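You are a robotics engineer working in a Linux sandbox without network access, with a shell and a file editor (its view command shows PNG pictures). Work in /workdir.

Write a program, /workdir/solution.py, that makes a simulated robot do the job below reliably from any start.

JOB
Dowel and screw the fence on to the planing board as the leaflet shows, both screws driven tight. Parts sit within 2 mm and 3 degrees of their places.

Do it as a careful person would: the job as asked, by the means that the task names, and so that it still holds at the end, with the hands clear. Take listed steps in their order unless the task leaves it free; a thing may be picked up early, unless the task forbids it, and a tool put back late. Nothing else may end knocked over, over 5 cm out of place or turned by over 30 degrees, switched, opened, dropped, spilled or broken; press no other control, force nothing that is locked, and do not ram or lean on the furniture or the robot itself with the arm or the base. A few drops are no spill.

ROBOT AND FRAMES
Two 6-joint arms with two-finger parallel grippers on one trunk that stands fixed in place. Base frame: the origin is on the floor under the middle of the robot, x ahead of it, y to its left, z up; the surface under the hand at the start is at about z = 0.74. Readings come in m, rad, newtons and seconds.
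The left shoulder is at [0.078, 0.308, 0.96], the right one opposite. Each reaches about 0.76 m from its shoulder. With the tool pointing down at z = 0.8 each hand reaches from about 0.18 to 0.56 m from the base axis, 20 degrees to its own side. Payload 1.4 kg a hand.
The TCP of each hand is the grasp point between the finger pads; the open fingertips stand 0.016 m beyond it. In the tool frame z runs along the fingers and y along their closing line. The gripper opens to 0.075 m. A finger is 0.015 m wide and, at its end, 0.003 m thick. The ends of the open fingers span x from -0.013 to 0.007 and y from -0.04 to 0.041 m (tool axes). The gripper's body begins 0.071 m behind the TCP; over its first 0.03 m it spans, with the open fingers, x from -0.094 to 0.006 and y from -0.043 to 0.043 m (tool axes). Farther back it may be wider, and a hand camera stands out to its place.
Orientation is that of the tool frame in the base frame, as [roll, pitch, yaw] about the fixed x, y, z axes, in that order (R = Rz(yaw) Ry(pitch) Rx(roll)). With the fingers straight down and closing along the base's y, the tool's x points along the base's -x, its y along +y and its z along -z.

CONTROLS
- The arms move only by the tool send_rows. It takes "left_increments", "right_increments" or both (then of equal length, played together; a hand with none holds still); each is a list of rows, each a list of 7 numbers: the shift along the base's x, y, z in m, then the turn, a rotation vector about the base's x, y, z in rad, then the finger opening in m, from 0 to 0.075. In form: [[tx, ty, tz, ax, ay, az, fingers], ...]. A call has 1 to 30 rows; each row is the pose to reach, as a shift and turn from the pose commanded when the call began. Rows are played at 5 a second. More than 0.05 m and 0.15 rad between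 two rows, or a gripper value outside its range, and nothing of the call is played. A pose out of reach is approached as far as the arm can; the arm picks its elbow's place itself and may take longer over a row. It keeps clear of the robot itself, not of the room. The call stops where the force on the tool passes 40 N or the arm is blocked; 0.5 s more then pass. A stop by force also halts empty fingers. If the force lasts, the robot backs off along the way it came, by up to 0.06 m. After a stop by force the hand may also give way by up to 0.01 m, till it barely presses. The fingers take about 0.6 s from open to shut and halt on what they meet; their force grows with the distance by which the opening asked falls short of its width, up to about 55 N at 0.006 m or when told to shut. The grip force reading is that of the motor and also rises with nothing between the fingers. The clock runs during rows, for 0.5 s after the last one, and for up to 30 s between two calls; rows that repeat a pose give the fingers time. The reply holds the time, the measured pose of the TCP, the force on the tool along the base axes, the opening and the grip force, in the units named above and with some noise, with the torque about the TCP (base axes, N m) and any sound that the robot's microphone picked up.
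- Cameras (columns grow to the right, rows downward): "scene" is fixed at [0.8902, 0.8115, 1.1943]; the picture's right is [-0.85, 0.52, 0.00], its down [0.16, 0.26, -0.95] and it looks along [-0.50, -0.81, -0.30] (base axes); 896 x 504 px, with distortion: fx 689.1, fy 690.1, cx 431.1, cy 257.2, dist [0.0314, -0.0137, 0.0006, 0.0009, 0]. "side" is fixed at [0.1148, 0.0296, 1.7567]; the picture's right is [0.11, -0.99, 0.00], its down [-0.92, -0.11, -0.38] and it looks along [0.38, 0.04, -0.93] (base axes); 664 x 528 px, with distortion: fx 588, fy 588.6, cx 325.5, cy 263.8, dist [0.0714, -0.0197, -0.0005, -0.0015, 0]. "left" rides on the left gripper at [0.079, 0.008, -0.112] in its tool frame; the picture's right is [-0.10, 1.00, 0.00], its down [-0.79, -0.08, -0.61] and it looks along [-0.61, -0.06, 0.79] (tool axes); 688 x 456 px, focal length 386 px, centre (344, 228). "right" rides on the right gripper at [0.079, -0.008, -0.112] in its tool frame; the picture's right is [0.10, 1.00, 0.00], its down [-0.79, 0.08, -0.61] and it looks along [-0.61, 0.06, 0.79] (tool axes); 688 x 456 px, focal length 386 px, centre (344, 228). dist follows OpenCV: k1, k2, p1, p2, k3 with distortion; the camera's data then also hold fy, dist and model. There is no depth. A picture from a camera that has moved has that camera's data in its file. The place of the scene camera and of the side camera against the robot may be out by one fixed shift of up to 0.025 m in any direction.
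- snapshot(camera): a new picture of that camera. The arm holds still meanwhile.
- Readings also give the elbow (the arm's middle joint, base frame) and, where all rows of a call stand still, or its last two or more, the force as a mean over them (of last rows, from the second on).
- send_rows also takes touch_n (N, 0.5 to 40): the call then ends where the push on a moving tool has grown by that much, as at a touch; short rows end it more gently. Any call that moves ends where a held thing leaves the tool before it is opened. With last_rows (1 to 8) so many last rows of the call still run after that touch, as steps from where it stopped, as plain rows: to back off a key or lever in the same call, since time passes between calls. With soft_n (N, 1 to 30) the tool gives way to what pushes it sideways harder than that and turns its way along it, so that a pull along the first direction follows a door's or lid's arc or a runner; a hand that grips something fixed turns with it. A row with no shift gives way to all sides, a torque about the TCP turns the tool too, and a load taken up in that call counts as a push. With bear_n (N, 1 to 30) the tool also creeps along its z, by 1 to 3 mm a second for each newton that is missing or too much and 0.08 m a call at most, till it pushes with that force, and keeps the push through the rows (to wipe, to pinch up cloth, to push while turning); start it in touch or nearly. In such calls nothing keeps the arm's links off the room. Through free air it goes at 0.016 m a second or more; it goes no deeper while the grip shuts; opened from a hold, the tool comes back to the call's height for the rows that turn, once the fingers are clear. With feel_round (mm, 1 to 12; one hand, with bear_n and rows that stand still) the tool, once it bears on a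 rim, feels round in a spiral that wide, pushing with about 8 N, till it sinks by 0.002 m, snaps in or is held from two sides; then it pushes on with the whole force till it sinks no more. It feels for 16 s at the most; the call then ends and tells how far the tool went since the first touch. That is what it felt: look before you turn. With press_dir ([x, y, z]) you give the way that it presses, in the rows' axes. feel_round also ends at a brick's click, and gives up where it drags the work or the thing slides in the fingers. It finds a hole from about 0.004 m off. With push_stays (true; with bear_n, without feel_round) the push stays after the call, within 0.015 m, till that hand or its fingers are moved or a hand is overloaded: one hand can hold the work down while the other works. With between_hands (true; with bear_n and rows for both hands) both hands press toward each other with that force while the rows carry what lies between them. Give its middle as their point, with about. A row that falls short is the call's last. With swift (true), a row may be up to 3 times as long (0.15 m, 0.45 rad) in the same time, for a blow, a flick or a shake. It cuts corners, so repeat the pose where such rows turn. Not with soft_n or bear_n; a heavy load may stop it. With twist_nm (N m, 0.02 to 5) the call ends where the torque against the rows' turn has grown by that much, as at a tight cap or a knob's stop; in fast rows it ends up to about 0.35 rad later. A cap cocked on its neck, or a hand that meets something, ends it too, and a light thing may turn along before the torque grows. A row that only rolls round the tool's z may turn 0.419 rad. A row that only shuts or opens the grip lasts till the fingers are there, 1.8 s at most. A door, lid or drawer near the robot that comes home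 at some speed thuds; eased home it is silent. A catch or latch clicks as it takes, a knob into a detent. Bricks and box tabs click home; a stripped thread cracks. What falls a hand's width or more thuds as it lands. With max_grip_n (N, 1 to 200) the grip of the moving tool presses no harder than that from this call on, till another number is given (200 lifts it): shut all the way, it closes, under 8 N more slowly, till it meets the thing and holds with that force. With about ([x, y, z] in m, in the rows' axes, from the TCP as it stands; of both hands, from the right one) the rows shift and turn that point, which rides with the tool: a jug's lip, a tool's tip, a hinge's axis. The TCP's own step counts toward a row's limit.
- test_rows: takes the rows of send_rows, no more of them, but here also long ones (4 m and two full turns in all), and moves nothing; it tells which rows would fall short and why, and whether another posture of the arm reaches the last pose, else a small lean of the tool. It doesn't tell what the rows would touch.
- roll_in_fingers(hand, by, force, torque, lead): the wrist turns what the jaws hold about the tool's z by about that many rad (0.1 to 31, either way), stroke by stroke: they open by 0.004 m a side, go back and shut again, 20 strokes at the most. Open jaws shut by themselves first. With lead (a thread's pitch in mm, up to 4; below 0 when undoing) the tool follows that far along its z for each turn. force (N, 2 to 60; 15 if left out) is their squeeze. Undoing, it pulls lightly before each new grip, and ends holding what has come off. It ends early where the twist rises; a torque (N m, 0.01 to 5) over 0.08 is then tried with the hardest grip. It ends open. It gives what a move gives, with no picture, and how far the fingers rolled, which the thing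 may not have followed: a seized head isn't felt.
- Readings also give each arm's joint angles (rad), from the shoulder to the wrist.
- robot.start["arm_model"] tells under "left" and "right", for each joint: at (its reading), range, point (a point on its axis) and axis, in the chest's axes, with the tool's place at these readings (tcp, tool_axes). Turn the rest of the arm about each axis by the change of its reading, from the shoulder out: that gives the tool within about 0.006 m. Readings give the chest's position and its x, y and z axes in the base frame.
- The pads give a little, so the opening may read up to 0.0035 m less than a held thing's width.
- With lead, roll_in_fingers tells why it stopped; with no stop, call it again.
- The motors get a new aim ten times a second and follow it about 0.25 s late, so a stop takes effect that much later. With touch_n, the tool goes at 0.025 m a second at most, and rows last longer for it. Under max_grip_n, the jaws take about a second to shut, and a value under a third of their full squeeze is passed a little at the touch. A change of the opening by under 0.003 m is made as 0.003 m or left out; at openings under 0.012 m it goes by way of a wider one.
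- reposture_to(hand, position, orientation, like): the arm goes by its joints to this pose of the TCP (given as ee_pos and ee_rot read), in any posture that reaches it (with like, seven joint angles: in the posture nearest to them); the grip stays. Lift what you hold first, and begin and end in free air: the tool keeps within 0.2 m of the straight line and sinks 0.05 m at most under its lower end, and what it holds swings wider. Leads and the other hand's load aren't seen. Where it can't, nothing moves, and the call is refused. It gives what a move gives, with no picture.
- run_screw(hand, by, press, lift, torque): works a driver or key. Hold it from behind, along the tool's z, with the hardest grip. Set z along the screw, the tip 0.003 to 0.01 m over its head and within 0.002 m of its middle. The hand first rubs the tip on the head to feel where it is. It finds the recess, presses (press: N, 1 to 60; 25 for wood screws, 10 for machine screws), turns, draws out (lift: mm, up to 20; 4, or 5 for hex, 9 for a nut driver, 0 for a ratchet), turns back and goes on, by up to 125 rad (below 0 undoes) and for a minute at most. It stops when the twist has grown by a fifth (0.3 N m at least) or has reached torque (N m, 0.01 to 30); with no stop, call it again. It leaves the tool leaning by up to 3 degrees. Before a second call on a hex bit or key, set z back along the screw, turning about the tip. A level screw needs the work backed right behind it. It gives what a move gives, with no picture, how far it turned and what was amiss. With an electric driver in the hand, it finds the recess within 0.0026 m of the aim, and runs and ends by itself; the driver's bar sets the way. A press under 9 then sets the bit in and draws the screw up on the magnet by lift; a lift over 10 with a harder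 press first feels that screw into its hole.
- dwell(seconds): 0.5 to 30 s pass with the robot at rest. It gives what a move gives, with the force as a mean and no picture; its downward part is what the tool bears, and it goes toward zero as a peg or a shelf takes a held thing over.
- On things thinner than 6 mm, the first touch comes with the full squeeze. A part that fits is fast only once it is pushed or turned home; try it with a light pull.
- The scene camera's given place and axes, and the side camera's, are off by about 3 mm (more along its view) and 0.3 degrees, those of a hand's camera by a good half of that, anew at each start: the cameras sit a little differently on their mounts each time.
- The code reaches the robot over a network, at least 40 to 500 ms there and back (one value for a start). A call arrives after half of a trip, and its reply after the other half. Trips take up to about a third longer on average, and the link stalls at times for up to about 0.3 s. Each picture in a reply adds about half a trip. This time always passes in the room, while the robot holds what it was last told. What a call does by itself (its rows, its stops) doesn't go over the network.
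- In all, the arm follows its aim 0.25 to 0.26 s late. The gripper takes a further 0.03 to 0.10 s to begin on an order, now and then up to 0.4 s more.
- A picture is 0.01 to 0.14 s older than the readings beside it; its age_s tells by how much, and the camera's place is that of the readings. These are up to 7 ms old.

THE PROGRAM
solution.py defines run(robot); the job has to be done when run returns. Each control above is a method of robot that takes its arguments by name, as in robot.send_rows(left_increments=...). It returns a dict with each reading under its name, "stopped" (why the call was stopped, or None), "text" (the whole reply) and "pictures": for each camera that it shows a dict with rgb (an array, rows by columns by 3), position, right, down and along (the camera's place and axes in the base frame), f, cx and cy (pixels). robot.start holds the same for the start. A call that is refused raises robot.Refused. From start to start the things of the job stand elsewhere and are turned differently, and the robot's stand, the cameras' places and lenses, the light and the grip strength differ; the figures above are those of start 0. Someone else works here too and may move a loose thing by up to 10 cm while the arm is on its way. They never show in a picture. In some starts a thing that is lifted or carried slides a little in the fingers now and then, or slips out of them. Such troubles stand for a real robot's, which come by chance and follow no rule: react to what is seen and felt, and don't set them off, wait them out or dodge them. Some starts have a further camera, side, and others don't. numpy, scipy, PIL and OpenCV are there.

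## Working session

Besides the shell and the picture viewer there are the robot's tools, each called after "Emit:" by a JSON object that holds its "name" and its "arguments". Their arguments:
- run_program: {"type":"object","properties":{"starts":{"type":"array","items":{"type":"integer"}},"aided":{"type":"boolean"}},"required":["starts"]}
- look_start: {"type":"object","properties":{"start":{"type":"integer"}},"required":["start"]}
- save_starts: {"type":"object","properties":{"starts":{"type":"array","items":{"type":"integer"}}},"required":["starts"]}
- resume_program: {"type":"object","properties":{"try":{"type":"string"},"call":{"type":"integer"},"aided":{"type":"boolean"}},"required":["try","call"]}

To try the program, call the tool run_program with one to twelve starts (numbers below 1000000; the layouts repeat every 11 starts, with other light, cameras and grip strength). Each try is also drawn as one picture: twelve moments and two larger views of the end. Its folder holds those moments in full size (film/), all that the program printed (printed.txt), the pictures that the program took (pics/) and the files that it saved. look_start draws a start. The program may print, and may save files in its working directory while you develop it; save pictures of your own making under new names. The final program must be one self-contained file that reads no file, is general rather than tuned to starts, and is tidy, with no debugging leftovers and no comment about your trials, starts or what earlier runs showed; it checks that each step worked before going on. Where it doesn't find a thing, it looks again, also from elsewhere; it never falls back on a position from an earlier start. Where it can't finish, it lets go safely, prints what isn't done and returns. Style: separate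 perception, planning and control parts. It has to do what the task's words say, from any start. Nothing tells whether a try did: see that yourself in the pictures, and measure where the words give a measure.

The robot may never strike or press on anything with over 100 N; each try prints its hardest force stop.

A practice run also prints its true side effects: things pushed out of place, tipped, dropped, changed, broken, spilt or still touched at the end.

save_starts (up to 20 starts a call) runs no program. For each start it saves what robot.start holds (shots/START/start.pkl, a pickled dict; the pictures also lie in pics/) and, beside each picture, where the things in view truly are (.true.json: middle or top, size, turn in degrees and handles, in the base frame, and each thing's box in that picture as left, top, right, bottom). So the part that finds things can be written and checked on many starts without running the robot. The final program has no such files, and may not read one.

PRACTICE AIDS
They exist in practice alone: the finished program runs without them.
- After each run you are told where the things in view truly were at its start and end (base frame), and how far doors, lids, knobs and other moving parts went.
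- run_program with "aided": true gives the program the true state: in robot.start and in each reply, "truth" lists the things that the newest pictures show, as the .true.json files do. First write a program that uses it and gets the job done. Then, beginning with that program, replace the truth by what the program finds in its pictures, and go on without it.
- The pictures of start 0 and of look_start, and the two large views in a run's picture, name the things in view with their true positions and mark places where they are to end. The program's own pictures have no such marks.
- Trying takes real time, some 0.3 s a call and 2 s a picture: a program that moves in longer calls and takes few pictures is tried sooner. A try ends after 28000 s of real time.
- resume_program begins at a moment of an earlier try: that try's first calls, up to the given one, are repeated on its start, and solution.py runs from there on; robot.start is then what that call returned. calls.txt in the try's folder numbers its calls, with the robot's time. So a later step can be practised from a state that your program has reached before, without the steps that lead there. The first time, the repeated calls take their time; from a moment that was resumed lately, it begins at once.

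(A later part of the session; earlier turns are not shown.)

Emit:
{"name": "run_program", "arguments": {"starts": [58,59,60,61,62,63,64,65,66,67,68], "aided": false}}

```text
start 58: the program ran to its end; ended at 1034 s after 585 calls; force stops 4, the hardest at 44 N; side effects: none; picture: runs/063_start58/film.png
truly, at the start (base frame, m): rebated birch bed middle [0.495, -0.13, 0.752], turned 88.0 degrees; walnut fence middle [0.678, 0.076, 0.751], turned -175.0 degrees; wooden dowel middle [0.681, -0.075, 0.744], turned 74.0 degrees; wooden dowel middle [0.544, 0.108, 0.744], turned -156.0 degrees; wood screw middle [0.465, 0.071, 0.763], turned 10.0 degrees; wood screw middle [0.494, 0.076, 0.763], turned 10.0 degrees; walnut peg middle [0.455, 0.321, 0.765], turned 90.0 degrees; walnut peg middle [0.455, 0.289, 0.765], turned 90.0 degrees; walnut peg middle [0.455, 0.257, 0.765], turned 90.0 degrees; peg block middle [0.455, 0.273, 0.751], turned -90.0 degrees; walnut peg middle [0.455, 0.225, 0.765], turned 90.0 degrees; electric cross screwdriver middle [0.617, -0.371, 0.899], turned 0.0 degrees; way bar (green end pushed in: it drives in; red: o middle [0.617, -0.376, 0.848], slid to 0.005 (shut -0.005, open 0.005); electric cross screwdriver shaft middle [0.617, -0.37, 0.795], turned to 0.0 degrees (shut 0.0, open 360.0); screw stand middle [0.45, 0.068, 0.756], turned 10.0 degrees; cross screwdriver middle [0.701, -0.37, 0.841], turned 0.0 degrees
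truly, at the end (base frame, m): rebated birch bed middle [0.494, -0.129, 0.752], turned 88.0 degrees; walnut fence middle [0.516, -0.214, 0.775], turned 178.0 degrees; wooden dowel middle [0.569, -0.216, 0.763], turned 33.0 degrees; wooden dowel middle [0.463, -0.213, 0.763], turned 104.0 degrees; wood screw middle [0.496, -0.214, 0.768], turned -44.0 degrees; wood screw middle [0.536, -0.215, 0.768], turned -109.0 degrees; walnut peg middle [0.455, 0.321, 0.765], turned 90.0 degrees; walnut peg middle [0.455, 0.289, 0.765], turned 90.0 degrees; walnut peg middle [0.455, 0.257, 0.765], turned 90.0 degrees; peg block middle [0.455, 0.273, 0.751], turned -90.0 degrees; walnut peg middle [0.455, 0.225, 0.765], turned 90.0 degrees; electric cross screwdriver middle [0.614, -0.368, 0.899], turned 1.0 degrees; way bar (green end pushed in: it drives in; red: o middle [0.616, -0.374, 0.849], slid to 0.005 (shut -0.005, open 0.005); electric cross screwdriver shaft middle [0.617, -0.37, 0.795], turned to -5328.7 degrees (shut 0.0, open 360.0); tenoned rail middle [0.635, 0.297, 0.756], turned -91.0 degrees; screw stand middle [0.448, 0.066, 0.756], turned 9.0 degrees
truly, parts that move: way bar (green end pushed in: it drives in; red: o slides from -5 (shut) to 5 (open) mm: 5 at the start, 5 to 5 on the way, 5 at the end; electric cross screwdriver shaft turns from 0 (shut) to 360 (open) degrees: 0 at the start, -5329.4 to 0.2 on the way, -5328.7 at the end
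The fence is dowelled and screwed on.

start 59: the program ran to its end; ended at 1107 s after 691 calls; force stops 6, the hardest at 48 N; side effects: lv stile front tipped; lv stile front was pushed out of place; picture: runs/063_start59/film.png
truly, at the start (base frame, m): rebated birch bed middle [0.466, -0.182, 0.752], turned 94.0 degrees; walnut fence middle [0.623, 0.063, 0.751], turned -22.0 degrees; wooden dowel middle [0.333, -0.022, 0.744], turned -166.0 degrees; wooden dowel middle [0.66, -0.018, 0.744], turned 33.0 degrees; wood screw middle [0.446, 0.055, 0.763], turned -27.0 degrees; wood screw middle [0.473, 0.042, 0.763], turned -27.0 degrees; screw stand middle [0.432, 0.062, 0.756], turned -27.0 degrees; walnut peg middle [0.405, 0.225, 0.765], turned 90.0 degrees; walnut peg middle [0.405, 0.257, 0.765], turned 90.0 degrees; walnut peg middle [0.405, 0.289, 0.765], turned 90.0 degrees; peg block middle [0.405, 0.273, 0.751], turned -90.0 degrees; electric cross screwdriver middle [0.567, -0.371, 0.899], turned 0.0 degrees; slotted stile middle [0.525, 0.16, 0.756], turned 1.0 degrees; walnut peg middle [0.405, 0.321, 0.765], turned 90.0 degrees; way bar (green end pushed in: it drives in; red: o middle [0.567, -0.376, 0.848], slid to 0.005 (shut -0.005, open 0.005); electric cross screwdriver shaft middle [0.567, -0.37, 0.795], turned to 0.0 degrees (shut 0.0, open 360.0)
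truly, at the end (base frame, m): rebated birch bed middle [0.465, -0.181, 0.752], turned 94.0 degrees; walnut fence middle [0.496, -0.264, 0.775], turned 4.0 degrees; wooden dowel middle [0.443, -0.268, 0.763], turned -43.0 degrees; wooden dowel middle [0.549, -0.26, 0.763], turned 115.0 degrees; wood screw middle [0.476, -0.265, 0.768], turned 180.0 degrees; wood screw middle [0.516, -0.262, 0.768], turned -139.0 degrees; walnut peg middle [0.405, 0.321, 0.765], turned 90.0 degrees; walnut peg middle [0.405, 0.289, 0.765], turned 90.0 degrees; electric cross screwdriver middle [0.566, -0.37, 0.899], turned -1.0 degrees; peg block middle [0.405, 0.273, 0.751], turned -90.0 degrees; walnut peg middle [0.405, 0.225, 0.765], turned 90.0 degrees; way bar (green end pushed in: it drives in; red: o middle [0.566, -0.375, 0.849], slid to 0.005 (shut -0.005, open 0.005); electric cross screwdriver shaft middle [0.567, -0.37, 0.795], turned to -5116.0 degrees (shut 0.0, open 360.0); cross screwdriver middle [0.651, -0.371, 0.841], turned 0.0 degrees; tenoned rail middle [0.585, 0.297, 0.756], turned -91.0 degrees; tool block middle [0.61, -0.37, 0.775], turned 0.0 degrees
truly, parts that move: way bar (green end pushed in: it drives in; red: o slides from -5 (shut) to 5 (open) mm: 5 at the start, 5 to 5 on the way, 5 at the end; electric cross screwdriver shaft turns from 0 (shut) to 360 (open) degrees: 0 at the start, -5116 to 0 on the way, -5116 at the end
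Trouble: the fence is no longer where it was.
Trouble: the grip missed.
Trouble: the left arm's move was cut short (stopped in row 10 (left hand): the force on the tool passed its limit at 40 N (the readings are from after the stop); the commanded pose is now the measured one).
The fence is dowelled and screwed on.

start 60: the program ran to its end; ended at 866 s after 589 calls; force stops 5, the hardest at 44 N; side effects: none; picture: runs/063_start60/film.png
truly, at the start (base frame, m): rebated birch bed middle [0.433, -0.188, 0.752], turned 91.0 degrees; walnut fence middle [0.661, 0.059, 0.751], turned -10.0 degrees; wooden dowel middle [0.575, -0.013, 0.744], turned 151.0 degrees; wooden dowel middle [0.646, 0.117, 0.744], turned 131.0 degrees; wood screw middle [0.483, 0.035, 0.763], turned 3.0 degrees; wood screw middle [0.513, 0.036, 0.763], turned 3.0 degrees; walnut peg middle [0.405, 0.321, 0.765], turned 90.0 degrees; walnut peg middle [0.405, 0.289, 0.765], turned 90.0 degrees; walnut peg middle [0.405, 0.257, 0.765], turned 90.0 degrees; peg block middle [0.405, 0.273, 0.751], turned -90.0 degrees; electric cross screwdriver middle [0.567, -0.371, 0.899], turned 0.0 degrees; walnut peg middle [0.405, 0.225, 0.765], turned 90.0 degrees; way bar (green end pushed in: it drives in; red: o middle [0.567, -0.376, 0.848], slid to 0.005 (shut -0.005, open 0.005); screw stand middle [0.468, 0.033, 0.756], turned 3.0 degrees; cross screwdriver middle [0.651, -0.37, 0.841], turned 0.0 degrees; tool block middle [0.61, -0.37, 0.775], turned 0.0 degrees
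truly, at the end (base frame, m): rebated birch bed middle [0.433, -0.186, 0.752], turned 91.0 degrees; walnut fence middle [0.459, -0.27, 0.775], turned 1.0 degrees; wooden dowel middle [0.406, -0.271, 0.763], turned -66.0 degrees; wooden dowel middle [0.512, -0.269, 0.763], turned -4.0 degrees; wood screw middle [0.439, -0.271, 0.768], turned 38.0 degrees; wood screw middle [0.479, -0.27, 0.768], turned -36.0 degrees; walnut peg middle [0.405, 0.321, 0.765], turned 90.0 degrees; walnut peg middle [0.405, 0.289, 0.765], turned 90.0 degrees; electric cross screwdriver middle [0.568, -0.367, 0.899], turned 1.0 degrees; walnut peg middle [0.405, 0.257, 0.765], turned 90.0 degrees; peg block middle [0.405, 0.273, 0.751], turned -90.0 degrees; walnut peg middle [0.405, 0.225, 0.765], turned 90.0 degrees; way bar (green end pushed in: it drives in; red: o middle [0.568, -0.374, 0.849], slid to 0.005 (shut -0.005, open 0.005); electric cross screwdriver shaft middle [0.567, -0.37, 0.795], turned to -5249.7 degrees (shut 0.0, open 360.0); cross screwdriver middle [0.651, -0.37, 0.841], turned 0.0 degrees; tool block middle [0.61, -0.37, 0.775], turned 0.0 degrees
truly, parts that move: way bar (green end pushed in: it drives in; red: o slides from -5 (shut) to 5 (open) mm: 5 at the start, 5 to 5 on the way, 5 at the end; electric cross screwdriver shaft turns from 0 (shut) to 360 (open) degrees: 0 at the start, -5250.2 to 0.1 on the way, -5249.7 at the end
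The fence is dowelled and screwed on.

start 61: the program ran to its end; ended at 1224 s after 810 calls; force stops 5, the hardest at 47 N; side effects: none; picture: runs/063_start61/film.png
truly, at the start (base frame, m): rebated birch bed middle [0.45, 0.013, 0.752], turned 84.0 degrees; walnut fence middle [0.648, 0.022, 0.751], turned -89.0 degrees; wooden dowel middle [0.591, 0.223, 0.744], turned 53.0 degrees; wooden dowel middle [0.599, 0.06, 0.744], turned -106.0 degrees; wood screw middle [0.457, 0.198, 0.763], turned 5.0 degrees; wood screw middle [0.487, 0.2, 0.763], turned 5.0 degrees; walnut peg middle [0.405, 0.375, 0.765], turned 90.0 degrees; screw stand middle [0.442, 0.196, 0.756], turned 5.0 degrees; walnut peg middle [0.405, 0.407, 0.765], turned 90.0 degrees; walnut peg middle [0.405, 0.439, 0.765], turned 90.0 degrees; peg block middle [0.405, 0.423, 0.751], turned -90.0 degrees; slotted stile middle [0.525, 0.31, 0.756], turned 1.0 degrees; walnut peg middle [0.405, 0.471, 0.765], turned 90.0 degrees; electric cross screwdriver middle [0.567, -0.221, 0.899], turned 0.0 degrees; tenoned rail middle [0.585, 0.378, 0.756], turned -89.0 degrees; tenoned rail middle [0.585, 0.447, 0.756], turned -91.0 degrees
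truly, at the end (base frame, m): rebated birch bed middle [0.449, 0.013, 0.752], turned 84.0 degrees; walnut fence middle [0.465, -0.074, 0.775], turned -6.0 degrees; wooden dowel middle [0.412, -0.068, 0.764], turned 167.0 degrees; wooden dowel middle [0.518, -0.08, 0.763], turned 169.0 degrees; wood screw middle [0.445, -0.072, 0.768], turned 179.0 degrees; wood screw middle [0.485, -0.076, 0.768], turned -55.0 degrees; peg block middle [0.405, 0.423, 0.751], turned -90.0 degrees; electric cross screwdriver middle [0.565, -0.222, 0.899], turned 1.0 degrees; screw stand middle [0.437, 0.193, 0.756], turned 3.0 degrees; slotted stile middle [0.525, 0.31, 0.756], turned 1.0 degrees; way bar (green end pushed in: it drives in; red: o middle [0.566, -0.226, 0.848], slid to 0.005 (shut -0.005, open 0.005); electric cross screwdriver shaft middle [0.567, -0.22, 0.795], turned to -5922.1 degrees (shut 0.0, open 360.0); tenoned rail middle [0.585, 0.378, 0.756], turned -89.0 degrees; tenoned rail middle [0.585, 0.447, 0.756], turned -91.0 degrees; cross screwdriver middle [0.651, -0.22, 0.841], turned 0.0 degrees; tool block middle [0.61, -0.22, 0.775], turned 0.0 degrees
truly, parts that move: way bar (green end pushed in: it drives in; red: o slides from -5 (shut) to 5 (open) mm: 5 at the start, 5 to 5 on the way, 5 at the end; electric cross screwdriver shaft turns from 0 (shut) to 360 (open) degrees: 0 at the start, -5922.6 to 0 on the way, -5922.1 at the end
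Trouble: the right arm's move was cut short (stopped in row 7 (right hand): the arm was blocked; the commanded pose is now the measured one).
Trouble: the left arm's move was cut short (stopped in row 5 (left hand): the held thing left the tool; the commanded pose is now the measured one).
The fence is dowelled and screwed on.

start 62: the program ran to its end; ended at 552 s after 329 calls; force stops 0; side effects: none; picture: runs/063_start62/film.png
truly, at the start (base frame, m): rebated birch bed middle [0.49, -0.086, 0.752], turned 94.0 degrees; walnut fence middle [0.657, 0.101, 0.751], turned 6.0 degrees; wooden dowel middle [0.501, 0.151, 0.744], turned 77.0 degrees; wooden dowel middle [0.645, -0.072, 0.744], turned 63.0 degrees; wood screw middle [0.501, 0.085, 0.763], turned 2.0 degrees; wood screw middle [0.531, 0.086, 0.763], turned 2.0 degrees; screw stand middle [0.486, 0.084, 0.756], turned 2.0 degrees; walnut peg middle [0.455, 0.275, 0.765], turned 90.0 degrees; walnut peg middle [0.455, 0.307, 0.765], turned 90.0 degrees; walnut peg middle [0.455, 0.339, 0.765], turned 90.0 degrees; peg block middle [0.455, 0.323, 0.751], turned -90.0 degrees; electric cross screwdriver middle [0.617, -0.321, 0.899], turned 0.0 degrees; walnut peg middle [0.455, 0.371, 0.765], turned 90.0 degrees; way bar (green end pushed in: it drives in; red: o middle [0.617, -0.326, 0.848], slid to 0.005 (shut -0.005, open 0.005); slotted stile middle [0.575, 0.21, 0.756], turned 1.0 degrees; electric cross screwdriver shaft middle [0.617, -0.32, 0.795], turned to 0.0 degrees (shut 0.0, open 360.0)
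truly, at the end (base frame, m): rebated birch bed middle [0.489, -0.084, 0.752], turned 93.0 degrees; walnut fence middle [0.657, 0.101, 0.751], turned 6.0 degrees; wooden dowel middle [0.466, -0.17, 0.764], turned 132.0 degrees; wooden dowel middle [0.572, -0.143, 0.768], turned -136.0 degrees; wood screw middle [0.501, 0.085, 0.763], turned 2.0 degrees; wood screw middle [0.531, 0.086, 0.763], turned 2.0 degrees; walnut peg middle [0.455, 0.371, 0.765], turned 90.0 degrees; walnut peg middle [0.455, 0.339, 0.765], turned 90.0 degrees; walnut peg middle [0.455, 0.307, 0.765], turned 90.0 degrees; peg block middle [0.455, 0.323, 0.751], turned -90.0 degrees; walnut peg middle [0.455, 0.275, 0.765], turned 90.0 degrees; electric cross screwdriver middle [0.617, -0.321, 0.899], turned 0.0 degrees; way bar (green end pushed in: it drives in; red: o middle [0.617, -0.326, 0.848], slid to 0.005 (shut -0.005, open 0.005); electric cross screwdriver shaft middle [0.617, -0.32, 0.795], turned to 0.0 degrees (shut 0.0, open 360.0); slotted stile middle [0.575, 0.21, 0.756], turned 1.0 degrees; tenoned rail middle [0.635, 0.347, 0.756], turned -91.0 degrees
truly, parts that move: way bar (green end pushed in: it drives in; red: o slides from -5 (shut) to 5 (open) mm: 5 at the start, 5 to 5 on the way, 5 at the end; electric cross screwdriver shaft turns from 0 (shut) to 360 (open) degrees: 0 at the start, 0 to 0 on the way, 0 at the end
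Trouble: the dowel is not in its hole.
Trouble: no dowel is to be had.
Trouble: no dowel is to be had.
Trouble: no dowel is to be had.
Trouble: no dowel is to be had.
Not done: dowel 2, the fence, screw 1, screw 2.

start 63: the program ran to its end; ended at 884 s after 606 calls; force stops 5, the hardest at 42 N; side effects: none; picture: runs/063_start63/film.png
truly, at the start (base frame, m): rebated birch bed middle [0.46, -0.13, 0.752], turned 89.0 degrees; walnut fence middle [0.635, 0.088, 0.751], turned 180.0 degrees; wooden dowel middle [0.496, 0.128, 0.744], turned 168.0 degrees; wooden dowel middle [0.673, 0.026, 0.744], turned -153.0 degrees; wood screw middle [0.473, 0.036, 0.763], turned 2.0 degrees; wood screw middle [0.503, 0.037, 0.763], turned 2.0 degrees; walnut peg middle [0.405, 0.275, 0.765], turned 90.0 degrees; screw stand middle [0.458, 0.035, 0.756], turned 2.0 degrees; walnut peg middle [0.405, 0.307, 0.765], turned 90.0 degrees; peg block middle [0.405, 0.323, 0.751], turned -90.0 degrees; walnut peg middle [0.405, 0.339, 0.765], turned 90.0 degrees; slotted stile middle [0.525, 0.21, 0.756], turned 1.0 degrees; walnut peg middle [0.405, 0.371, 0.765], turned 90.0 degrees; electric cross screwdriver middle [0.567, -0.321, 0.899], turned 0.0 degrees; tenoned rail middle [0.585, 0.278, 0.756], turned -89.0 degrees; tenoned rail middle [0.585, 0.347, 0.756], turned -91.0 degrees
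truly, at the end (base frame, m): rebated birch bed middle [0.46, -0.133, 0.752], turned 89.0 degrees; walnut fence middle [0.484, -0.218, 0.775], turned 179.0 degrees; wooden dowel middle [0.431, -0.218, 0.763], turned 70.0 degrees; wooden dowel middle [0.537, -0.219, 0.763], turned 144.0 degrees; wood screw middle [0.464, -0.218, 0.768], turned 7.0 degrees; wood screw middle [0.504, -0.219, 0.768], turned 51.0 degrees; peg block middle [0.405, 0.323, 0.751], turned -90.0 degrees; walnut peg middle [0.405, 0.275, 0.765], turned 90.0 degrees; electric cross screwdriver middle [0.567, -0.317, 0.899], turned 0.0 degrees; way bar (green end pushed in: it drives in; red: o middle [0.567, -0.323, 0.849], slid to 0.005 (shut -0.005, open 0.005); electric cross screwdriver shaft middle [0.567, -0.32, 0.795], turned to -5208.1 degrees (shut 0.0, open 360.0); slotted stile middle [0.525, 0.21, 0.756], turned 1.0 degrees; tenoned rail middle [0.585, 0.347, 0.756], turned -91.0 degrees; cross screwdriver middle [0.651, -0.32, 0.841], turned 0.0 degrees; tenoned rail middle [0.585, 0.278, 0.756], turned -89.0 degrees; tool block middle [0.61, -0.32, 0.775], turned 0.0 degrees
truly, parts that move: way bar (green end pushed in: it drives in; red: o slides from -5 (shut) to 5 (open) mm: 5 at the start, 5 to 5 on the way, 5 at the end; electric cross screwdriver shaft turns from 0 (shut) to 360 (open) degrees: 0 at the start, -5208.6 to 0 on the way, -5208.1 at the end
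The fence is dowelled and screwed on.

start 64: the program ran to its end; ended at 1051 s after 632 calls; force stops 5, the hardest at 44 N; side effects: none; picture: runs/063_start64/film.png
truly, at the start (base frame, m): rebated birch bed middle [0.443, -0.069, 0.752], turned 85.0 degrees; walnut fence middle [0.773, 0.116, 0.751], turned -38.0 degrees; wooden dowel middle [0.624, -0.034, 0.744], turned 15.0 degrees; wooden dowel middle [0.558, 0.175, 0.744], turned -10.0 degrees; wood screw middle [0.481, 0.126, 0.763], turned 9.0 degrees; wood screw middle [0.511, 0.131, 0.763], turned 9.0 degrees; screw stand middle [0.466, 0.124, 0.756], turned 9.0 degrees; walnut peg middle [0.405, 0.325, 0.765], turned 90.0 degrees; walnut peg middle [0.405, 0.357, 0.765], turned 90.0 degrees; slotted stile middle [0.525, 0.26, 0.756], turned 1.0 degrees; peg block middle [0.405, 0.373, 0.751], turned -90.0 degrees; walnut peg middle [0.405, 0.389, 0.765], turned 90.0 degrees; electric cross screwdriver middle [0.567, -0.271, 0.899], turned 0.0 degrees; walnut peg middle [0.405, 0.421, 0.765], turned 90.0 degrees; way bar (green end pushed in: it drives in; red: o middle [0.567, -0.275, 0.848], slid to 0.005 (shut -0.005, open 0.005); electric cross screwdriver shaft middle [0.567, -0.27, 0.795], turned to 0.0 degrees (shut 0.0, open 360.0)
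truly, at the end (base frame, m): rebated birch bed middle [0.442, -0.068, 0.752], turned 85.0 degrees; walnut fence middle [0.459, -0.155, 0.775], turned -5.0 degrees; wooden dowel middle [0.512, -0.16, 0.763], turned 106.0 degrees; wooden dowel middle [0.407, -0.15, 0.764], turned 100.0 degrees; wood screw middle [0.439, -0.153, 0.768], turned -20.0 degrees; wood screw middle [0.479, -0.157, 0.768], turned -77.0 degrees; peg block middle [0.405, 0.373, 0.751], turned -90.0 degrees; electric cross screwdriver middle [0.565, -0.27, 0.899], turned 13.0 degrees; way bar (green end pushed in: it drives in; red: o middle [0.567, -0.275, 0.848], slid to 0.005 (shut -0.005, open 0.005); electric cross screwdriver shaft middle [0.567, -0.27, 0.795], turned to -6001.6 degrees (shut 0.0, open 360.0); slotted stile middle [0.525, 0.26, 0.756], turned 1.0 degrees; tenoned rail middle [0.585, 0.397, 0.756], turned -91.0 degrees; tenoned rail middle [0.585, 0.328, 0.756], turned -89.0 degrees; cross screwdriver middle [0.651, -0.27, 0.841], turned 0.0 degrees; screw stand middle [0.463, 0.121, 0.756], turned 7.0 degrees; tool block middle [0.61, -0.27, 0.775], turned 0.0 degrees
truly, parts that move: way bar (green end pushed in: it drives in; red: o slides from -5 (shut) to 5 (open) mm: 5 at the start, 5 to 5 on the way, 5 at the end; electric cross screwdriver shaft turns from 0 (shut) to 360 (open) degrees: 0 at the start, -6001.6 to 0.5 on the way, -6001.6 at the end
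The fence is dowelled and screwed on.

start 65: the program ran to its end; ended at 578 s after 312 calls; force stops 1, the hardest at 40 N; side effects: none; picture: runs/063_start65/film.png
truly, at the start (base frame, m): rebated birch bed middle [0.461, -0.191, 0.752], turned 79.0 degrees; walnut fence middle [0.579, 0.031, 0.751], turned 169.0 degrees; wooden dowel middle [0.607, -0.219, 0.744], turned -20.0 degrees; wooden dowel middle [0.719, -0.066, 0.744], turned 171.0 degrees; wood screw middle [0.441, 0.018, 0.763], turned 1.0 degrees; wood screw middle [0.471, 0.019, 0.763], turned 1.0 degrees; walnut peg middle [0.405, 0.271, 0.765], turned 90.0 degrees; walnut peg middle [0.405, 0.239, 0.765], turned 90.0 degrees; walnut peg middle [0.405, 0.207, 0.765], turned 90.0 degrees; peg block middle [0.405, 0.223, 0.751], turned -90.0 degrees; walnut peg middle [0.405, 0.175, 0.765], turned 90.0 degrees; electric cross screwdriver middle [0.567, -0.421, 0.899], turned 0.0 degrees; way bar (green end pushed in: it drives in; red: o middle [0.567, -0.426, 0.848], slid to 0.005 (shut -0.005, open 0.005); electric cross screwdriver shaft middle [0.567, -0.42, 0.795], turned to 0.0 degrees (shut 0.0, open 360.0); tenoned rail middle [0.585, 0.247, 0.756], turned -91.0 degrees; screw stand middle [0.426, 0.017, 0.756], turned 2.0 degrees
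truly, at the end (base frame, m): rebated birch bed middle [0.461, -0.191, 0.752], turned 79.0 degrees; walnut fence middle [0.579, 0.031, 0.751], turned 169.0 degrees; wooden dowel middle [0.418, -0.269, 0.763], turned 104.0 degrees; wooden dowel middle [0.472, -0.166, 0.768], turned 86.0 degrees; wood screw middle [0.441, 0.018, 0.763], turned 1.0 degrees; wood screw middle [0.471, 0.019, 0.763], turned 1.0 degrees; walnut peg middle [0.405, 0.271, 0.765], turned 90.0 degrees; walnut peg middle [0.405, 0.239, 0.765], turned 90.0 degrees; electric cross screwdriver middle [0.567, -0.421, 0.899], turned 0.0 degrees; walnut peg middle [0.405, 0.207, 0.765], turned 90.0 degrees; peg block middle [0.405, 0.223, 0.751], turned -90.0 degrees; way bar (green end pushed in: it drives in; red: o middle [0.567, -0.426, 0.848], slid to 0.005 (shut -0.005, open 0.005); walnut peg middle [0.405, 0.175, 0.765], turned 90.0 degrees; electric cross screwdriver shaft middle [0.567, -0.42, 0.795], turned to 0.0 degrees (shut 0.0, open 360.0); cross screwdriver middle [0.651, -0.42, 0.841], turned 0.0 degrees; tool block middle [0.61, -0.42, 0.775], turned 0.0 degrees
truly, parts that move: way bar (green end pushed in: it drives in; red: o slides from -5 (shut) to 5 (open) mm: 5 at the start, 5 to 5 on the way, 5 at the end; electric cross screwdriver shaft turns from 0 (shut) to 360 (open) degrees: 0 at the start, 0 to 0 on the way, 0 at the end
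Trouble: the right arm's move was cut short (stopped in row 2 (right hand): the force on the tool passed its limit at 40 N (the readings are from after the stop); the commanded pose is now the measured one).
Trouble: the grip missed.
Trouble: the grip missed.
Trouble: the grip missed.
Trouble: the right arm's move was cut short (out of reach).
Trouble: the right arm's move was cut short (out of reach).
Trouble: the right arm's move was cut short (out of reach).
Not done: dowel 2, the fence, screw 1, screw 2.

start 66: the program ran to its end; ended at 1086 s after 633 calls; force stops 6, the hardest at 44 N; side effects: none; picture: runs/063_start66/film.png
truly, at the start (base frame, m): rebated birch bed middle [0.449, -0.182, 0.752], turned 95.0 degrees; walnut fence middle [0.638, 0.02, 0.751], turned -179.0 degrees; wooden dowel middle [0.609, -0.084, 0.744], turned 139.0 degrees; wooden dowel middle [0.605, 0.083, 0.744], turned 42.0 degrees; wood screw middle [0.443, 0.083, 0.763], turned 11.0 degrees; wood screw middle [0.473, 0.088, 0.763], turned 11.0 degrees; walnut peg middle [0.405, 0.321, 0.765], turned 90.0 degrees; walnut peg middle [0.405, 0.289, 0.765], turned 90.0 degrees; walnut peg middle [0.405, 0.257, 0.765], turned 90.0 degrees; peg block middle [0.405, 0.273, 0.751], turned -90.0 degrees; electric cross screwdriver middle [0.567, -0.371, 0.899], turned 0.0 degrees; walnut peg middle [0.405, 0.225, 0.765], turned 90.0 degrees; way bar (green end pushed in: it drives in; red: o middle [0.567, -0.376, 0.848], slid to 0.005 (shut -0.005, open 0.005); electric cross screwdriver shaft middle [0.567, -0.37, 0.795], turned to 0.0 degrees (shut 0.0, open 360.0); cross screwdriver middle [0.651, -0.37, 0.841], turned 0.0 degrees; tool block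 middle [0.61, -0.37, 0.775], turned 0.0 degrees
truly, at the end (base frame, m): rebated birch bed middle [0.447, -0.18, 0.752], turned 95.0 degrees; walnut fence middle [0.48, -0.262, 0.775], turned -175.0 degrees; wooden dowel middle [0.533, -0.257, 0.763], turned 106.0 degrees; wooden dowel middle [0.428, -0.267, 0.763], turned 76.0 degrees; wood screw middle [0.46, -0.264, 0.768], turned 47.0 degrees; wood screw middle [0.5, -0.26, 0.768], turned -123.0 degrees; walnut peg middle [0.405, 0.321, 0.765], turned 90.0 degrees; walnut peg middle [0.405, 0.289, 0.765], turned 90.0 degrees; walnut peg middle [0.405, 0.257, 0.765], turned 90.0 degrees; peg block middle [0.405, 0.273, 0.751], turned -90.0 degrees; electric cross screwdriver middle [0.566, -0.368, 0.899], turned 13.0 degrees; walnut peg middle [0.405, 0.225, 0.765], turned 90.0 degrees; way bar (green end pushed in: it drives in; red: o middle [0.567, -0.374, 0.849], slid to 0.005 (shut -0.005, open 0.005); electric cross screwdriver shaft middle [0.567, -0.37, 0.795], turned to -5536.1 degrees (shut 0.0, open 360.0); tenoned rail middle [0.585, 0.297, 0.756], turned -91.0 degrees; cross screwdriver middle [0.652, -0.37, 0.841], turned 0.0 degrees
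truly, parts that move: way bar (green end pushed in: it drives in; red: o slides from -5 (shut) to 5 (open) mm: 5 at the start, 5 to 5 on the way, 5 at the end; electric cross screwdriver shaft turns from 0 (shut) to 360 (open) degrees: 0 at the start, -5536.1 to 1 on the way, -5536.1 at the end
The fence is dowelled and screwed on.

start 67: the program ran to its end; ended at 816 s after 604 calls; force stops 6, the hardest at 46 N; side effects: none; picture: runs/063_start67/film.png
truly, at the start (base frame, m): rebated birch bed middle [0.47, -0.165, 0.752], turned 90.0 degrees; walnut fence middle [0.652, 0.048, 0.751], turned 56.0 degrees; wooden dowel middle [0.593, -0.059, 0.744], turned -145.0 degrees; wooden dowel middle [0.509, -0.008, 0.744], turned 62.0 degrees; wood screw middle [0.503, 0.072, 0.763], turned -13.0 degrees; wood screw middle [0.532, 0.065, 0.763], turned -13.0 degrees; walnut peg middle [0.405, 0.321, 0.765], turned 90.0 degrees; walnut peg middle [0.405, 0.289, 0.765], turned 90.0 degrees; walnut peg middle [0.405, 0.257, 0.765], turned 90.0 degrees; peg block middle [0.405, 0.273, 0.751], turned -90.0 degrees; walnut peg middle [0.405, 0.225, 0.765], turned 90.0 degrees; electric cross screwdriver middle [0.567, -0.371, 0.899], turned 0.0 degrees; way bar (green end pushed in: it drives in; red: o middle [0.567, -0.376, 0.848], slid to 0.005 (shut -0.005, open 0.005); tenoned rail middle [0.585, 0.297, 0.756], turned -91.0 degrees; screw stand middle [0.488, 0.075, 0.756], turned -13.0 degrees; electric cross screwdriver shaft middle [0.567, -0.37, 0.795], turned to 0.0 degrees (shut 0.0, open 360.0)
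truly, at the end (base frame, m): rebated birch bed middle [0.467, -0.159, 0.752], turned 89.0 degrees; walnut fence middle [0.491, -0.245, 0.775], turned -1.0 degrees; wooden dowel middle [0.544, -0.245, 0.763], turned -13.0 degrees; wooden dowel middle [0.438, -0.244, 0.764], turned 110.0 degrees; wood screw middle [0.471, -0.244, 0.768], turned 122.0 degrees; wood screw middle [0.511, -0.245, 0.768], turned 6.0 degrees; walnut peg middle [0.405, 0.321, 0.765], turned 90.0 degrees; walnut peg middle [0.405, 0.289, 0.765], turned 90.0 degrees; walnut peg middle [0.405, 0.257, 0.765], turned 90.0 degrees; electric cross screwdriver middle [0.57, -0.368, 0.899], turned 0.0 degrees; peg block middle [0.405, 0.273, 0.751], turned -90.0 degrees; walnut peg middle [0.405, 0.225, 0.765], turned 90.0 degrees; way bar (green end pushed in: it drives in; red: o middle [0.569, -0.374, 0.849], slid to 0.005 (shut -0.005, open 0.005); electric cross screwdriver shaft middle [0.568, -0.37, 0.795], turned to -5049.2 degrees (shut 0.0, open 360.0); cross screwdriver middle [0.652, -0.371, 0.841], turned 0.0 degrees; tool block middle [0.61, -0.37, 0.775], turned 0.0 degrees
truly, parts that move: way bar (green end pushed in: it drives in; red: o slides from -5 (shut) to 5 (open) mm: 5 at the start, 5 to 5 on the way, 5 at the end; electric cross screwdriver shaft turns from 0 (shut) to 360 (open) degrees: 0 at the start, -5049.4 to 0 on the way, -5049.2 at the end
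The fence is dowelled and screwed on.

start 68: the program ran to its end; ended at 587 s after 360 calls; force stops 0; side effects: none; picture: runs/063_start68/film.png
truly, at the start (base frame, m): rebated birch bed middle [0.498, -0.112, 0.752], turned 92.0 degrees; walnut fence middle [0.658, -0.045, 0.751], turned -97.0 degrees; wooden dowel middle [0.386, 0.113, 0.744], turned -49.0 degrees; wooden dowel middle [0.625, 0.141, 0.744], turned 142.0 degrees; wood screw middle [0.504, 0.104, 0.763], turned 8.0 degrees; wood screw middle [0.533, 0.108, 0.763], turned 8.0 degrees; walnut peg middle [0.455, 0.371, 0.765], turned 90.0 degrees; walnut peg middle [0.455, 0.339, 0.765], turned 90.0 degrees; walnut peg middle [0.455, 0.307, 0.765], turned 90.0 degrees; peg block middle [0.455, 0.323, 0.751], turned -90.0 degrees; walnut peg middle [0.455, 0.275, 0.765], turned 90.0 degrees; electric cross screwdriver middle [0.617, -0.321, 0.899], turned 0.0 degrees; way bar (green end pushed in: it drives in; red: o middle [0.617, -0.325, 0.848], slid to 0.005 (shut -0.005, open 0.005); screw stand middle [0.489, 0.102, 0.756], turned 8.0 degrees; electric cross screwdriver shaft middle [0.617, -0.32, 0.795], turned to 0.0 degrees (shut 0.0, open 360.0); tenoned rail middle [0.635, 0.347, 0.756], turned -91.0 degrees
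truly, at the end (base frame, m): rebated birch bed middle [0.523, -0.066, 0.752], turned 88.0 degrees; walnut fence middle [0.658, -0.045, 0.751], turned -97.0 degrees; wooden dowel middle [0.492, -0.15, 0.763], turned 148.0 degrees; wooden dowel middle [0.598, -0.153, 0.763], turned 166.0 degrees; wood screw middle [0.504, 0.104, 0.763], turned 8.0 degrees; wood screw middle [0.533, 0.108, 0.763], turned 8.0 degrees; walnut peg middle [0.455, 0.371, 0.765], turned 90.0 degrees; walnut peg middle [0.455, 0.339, 0.765], turned 90.0 degrees; walnut peg middle [0.455, 0.307, 0.765], turned 90.0 degrees; peg block middle [0.455, 0.323, 0.751], turned -90.0 degrees; walnut peg middle [0.455, 0.275, 0.765], turned 90.0 degrees; electric cross screwdriver middle [0.617, -0.321, 0.899], turned 0.0 degrees; way bar (green end pushed in: it drives in; red: o middle [0.617, -0.325, 0.848], slid to 0.005 (shut -0.005, open 0.005); electric cross screwdriver shaft middle [0.617, -0.32, 0.795], turned to 0.0 degrees (shut 0.0, open 360.0); slotted stile middle [0.575, 0.21, 0.756], turned 1.0 degrees; screw stand middle [0.489, 0.102, 0.756], turned 8.0 degrees
truly, parts that move: way bar (green end pushed in: it drives in; red: o slides from -5 (shut) to 5 (open) mm: 5 at the start, 5 to 5 on the way, 5 at the end; electric cross screwdriver shaft turns from 0 (shut) to 360 (open) degrees: 0 at the start, 0 to 0 on the way, 0 at the end
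Trouble: the fence can't be taken.
Trouble: the fence can't be taken.
Trouble: the fence can't be taken.
Trouble: the fence can't be taken.
Trouble: the fence can't be taken.
Not done: the fence, screw 1, screw 2.
```

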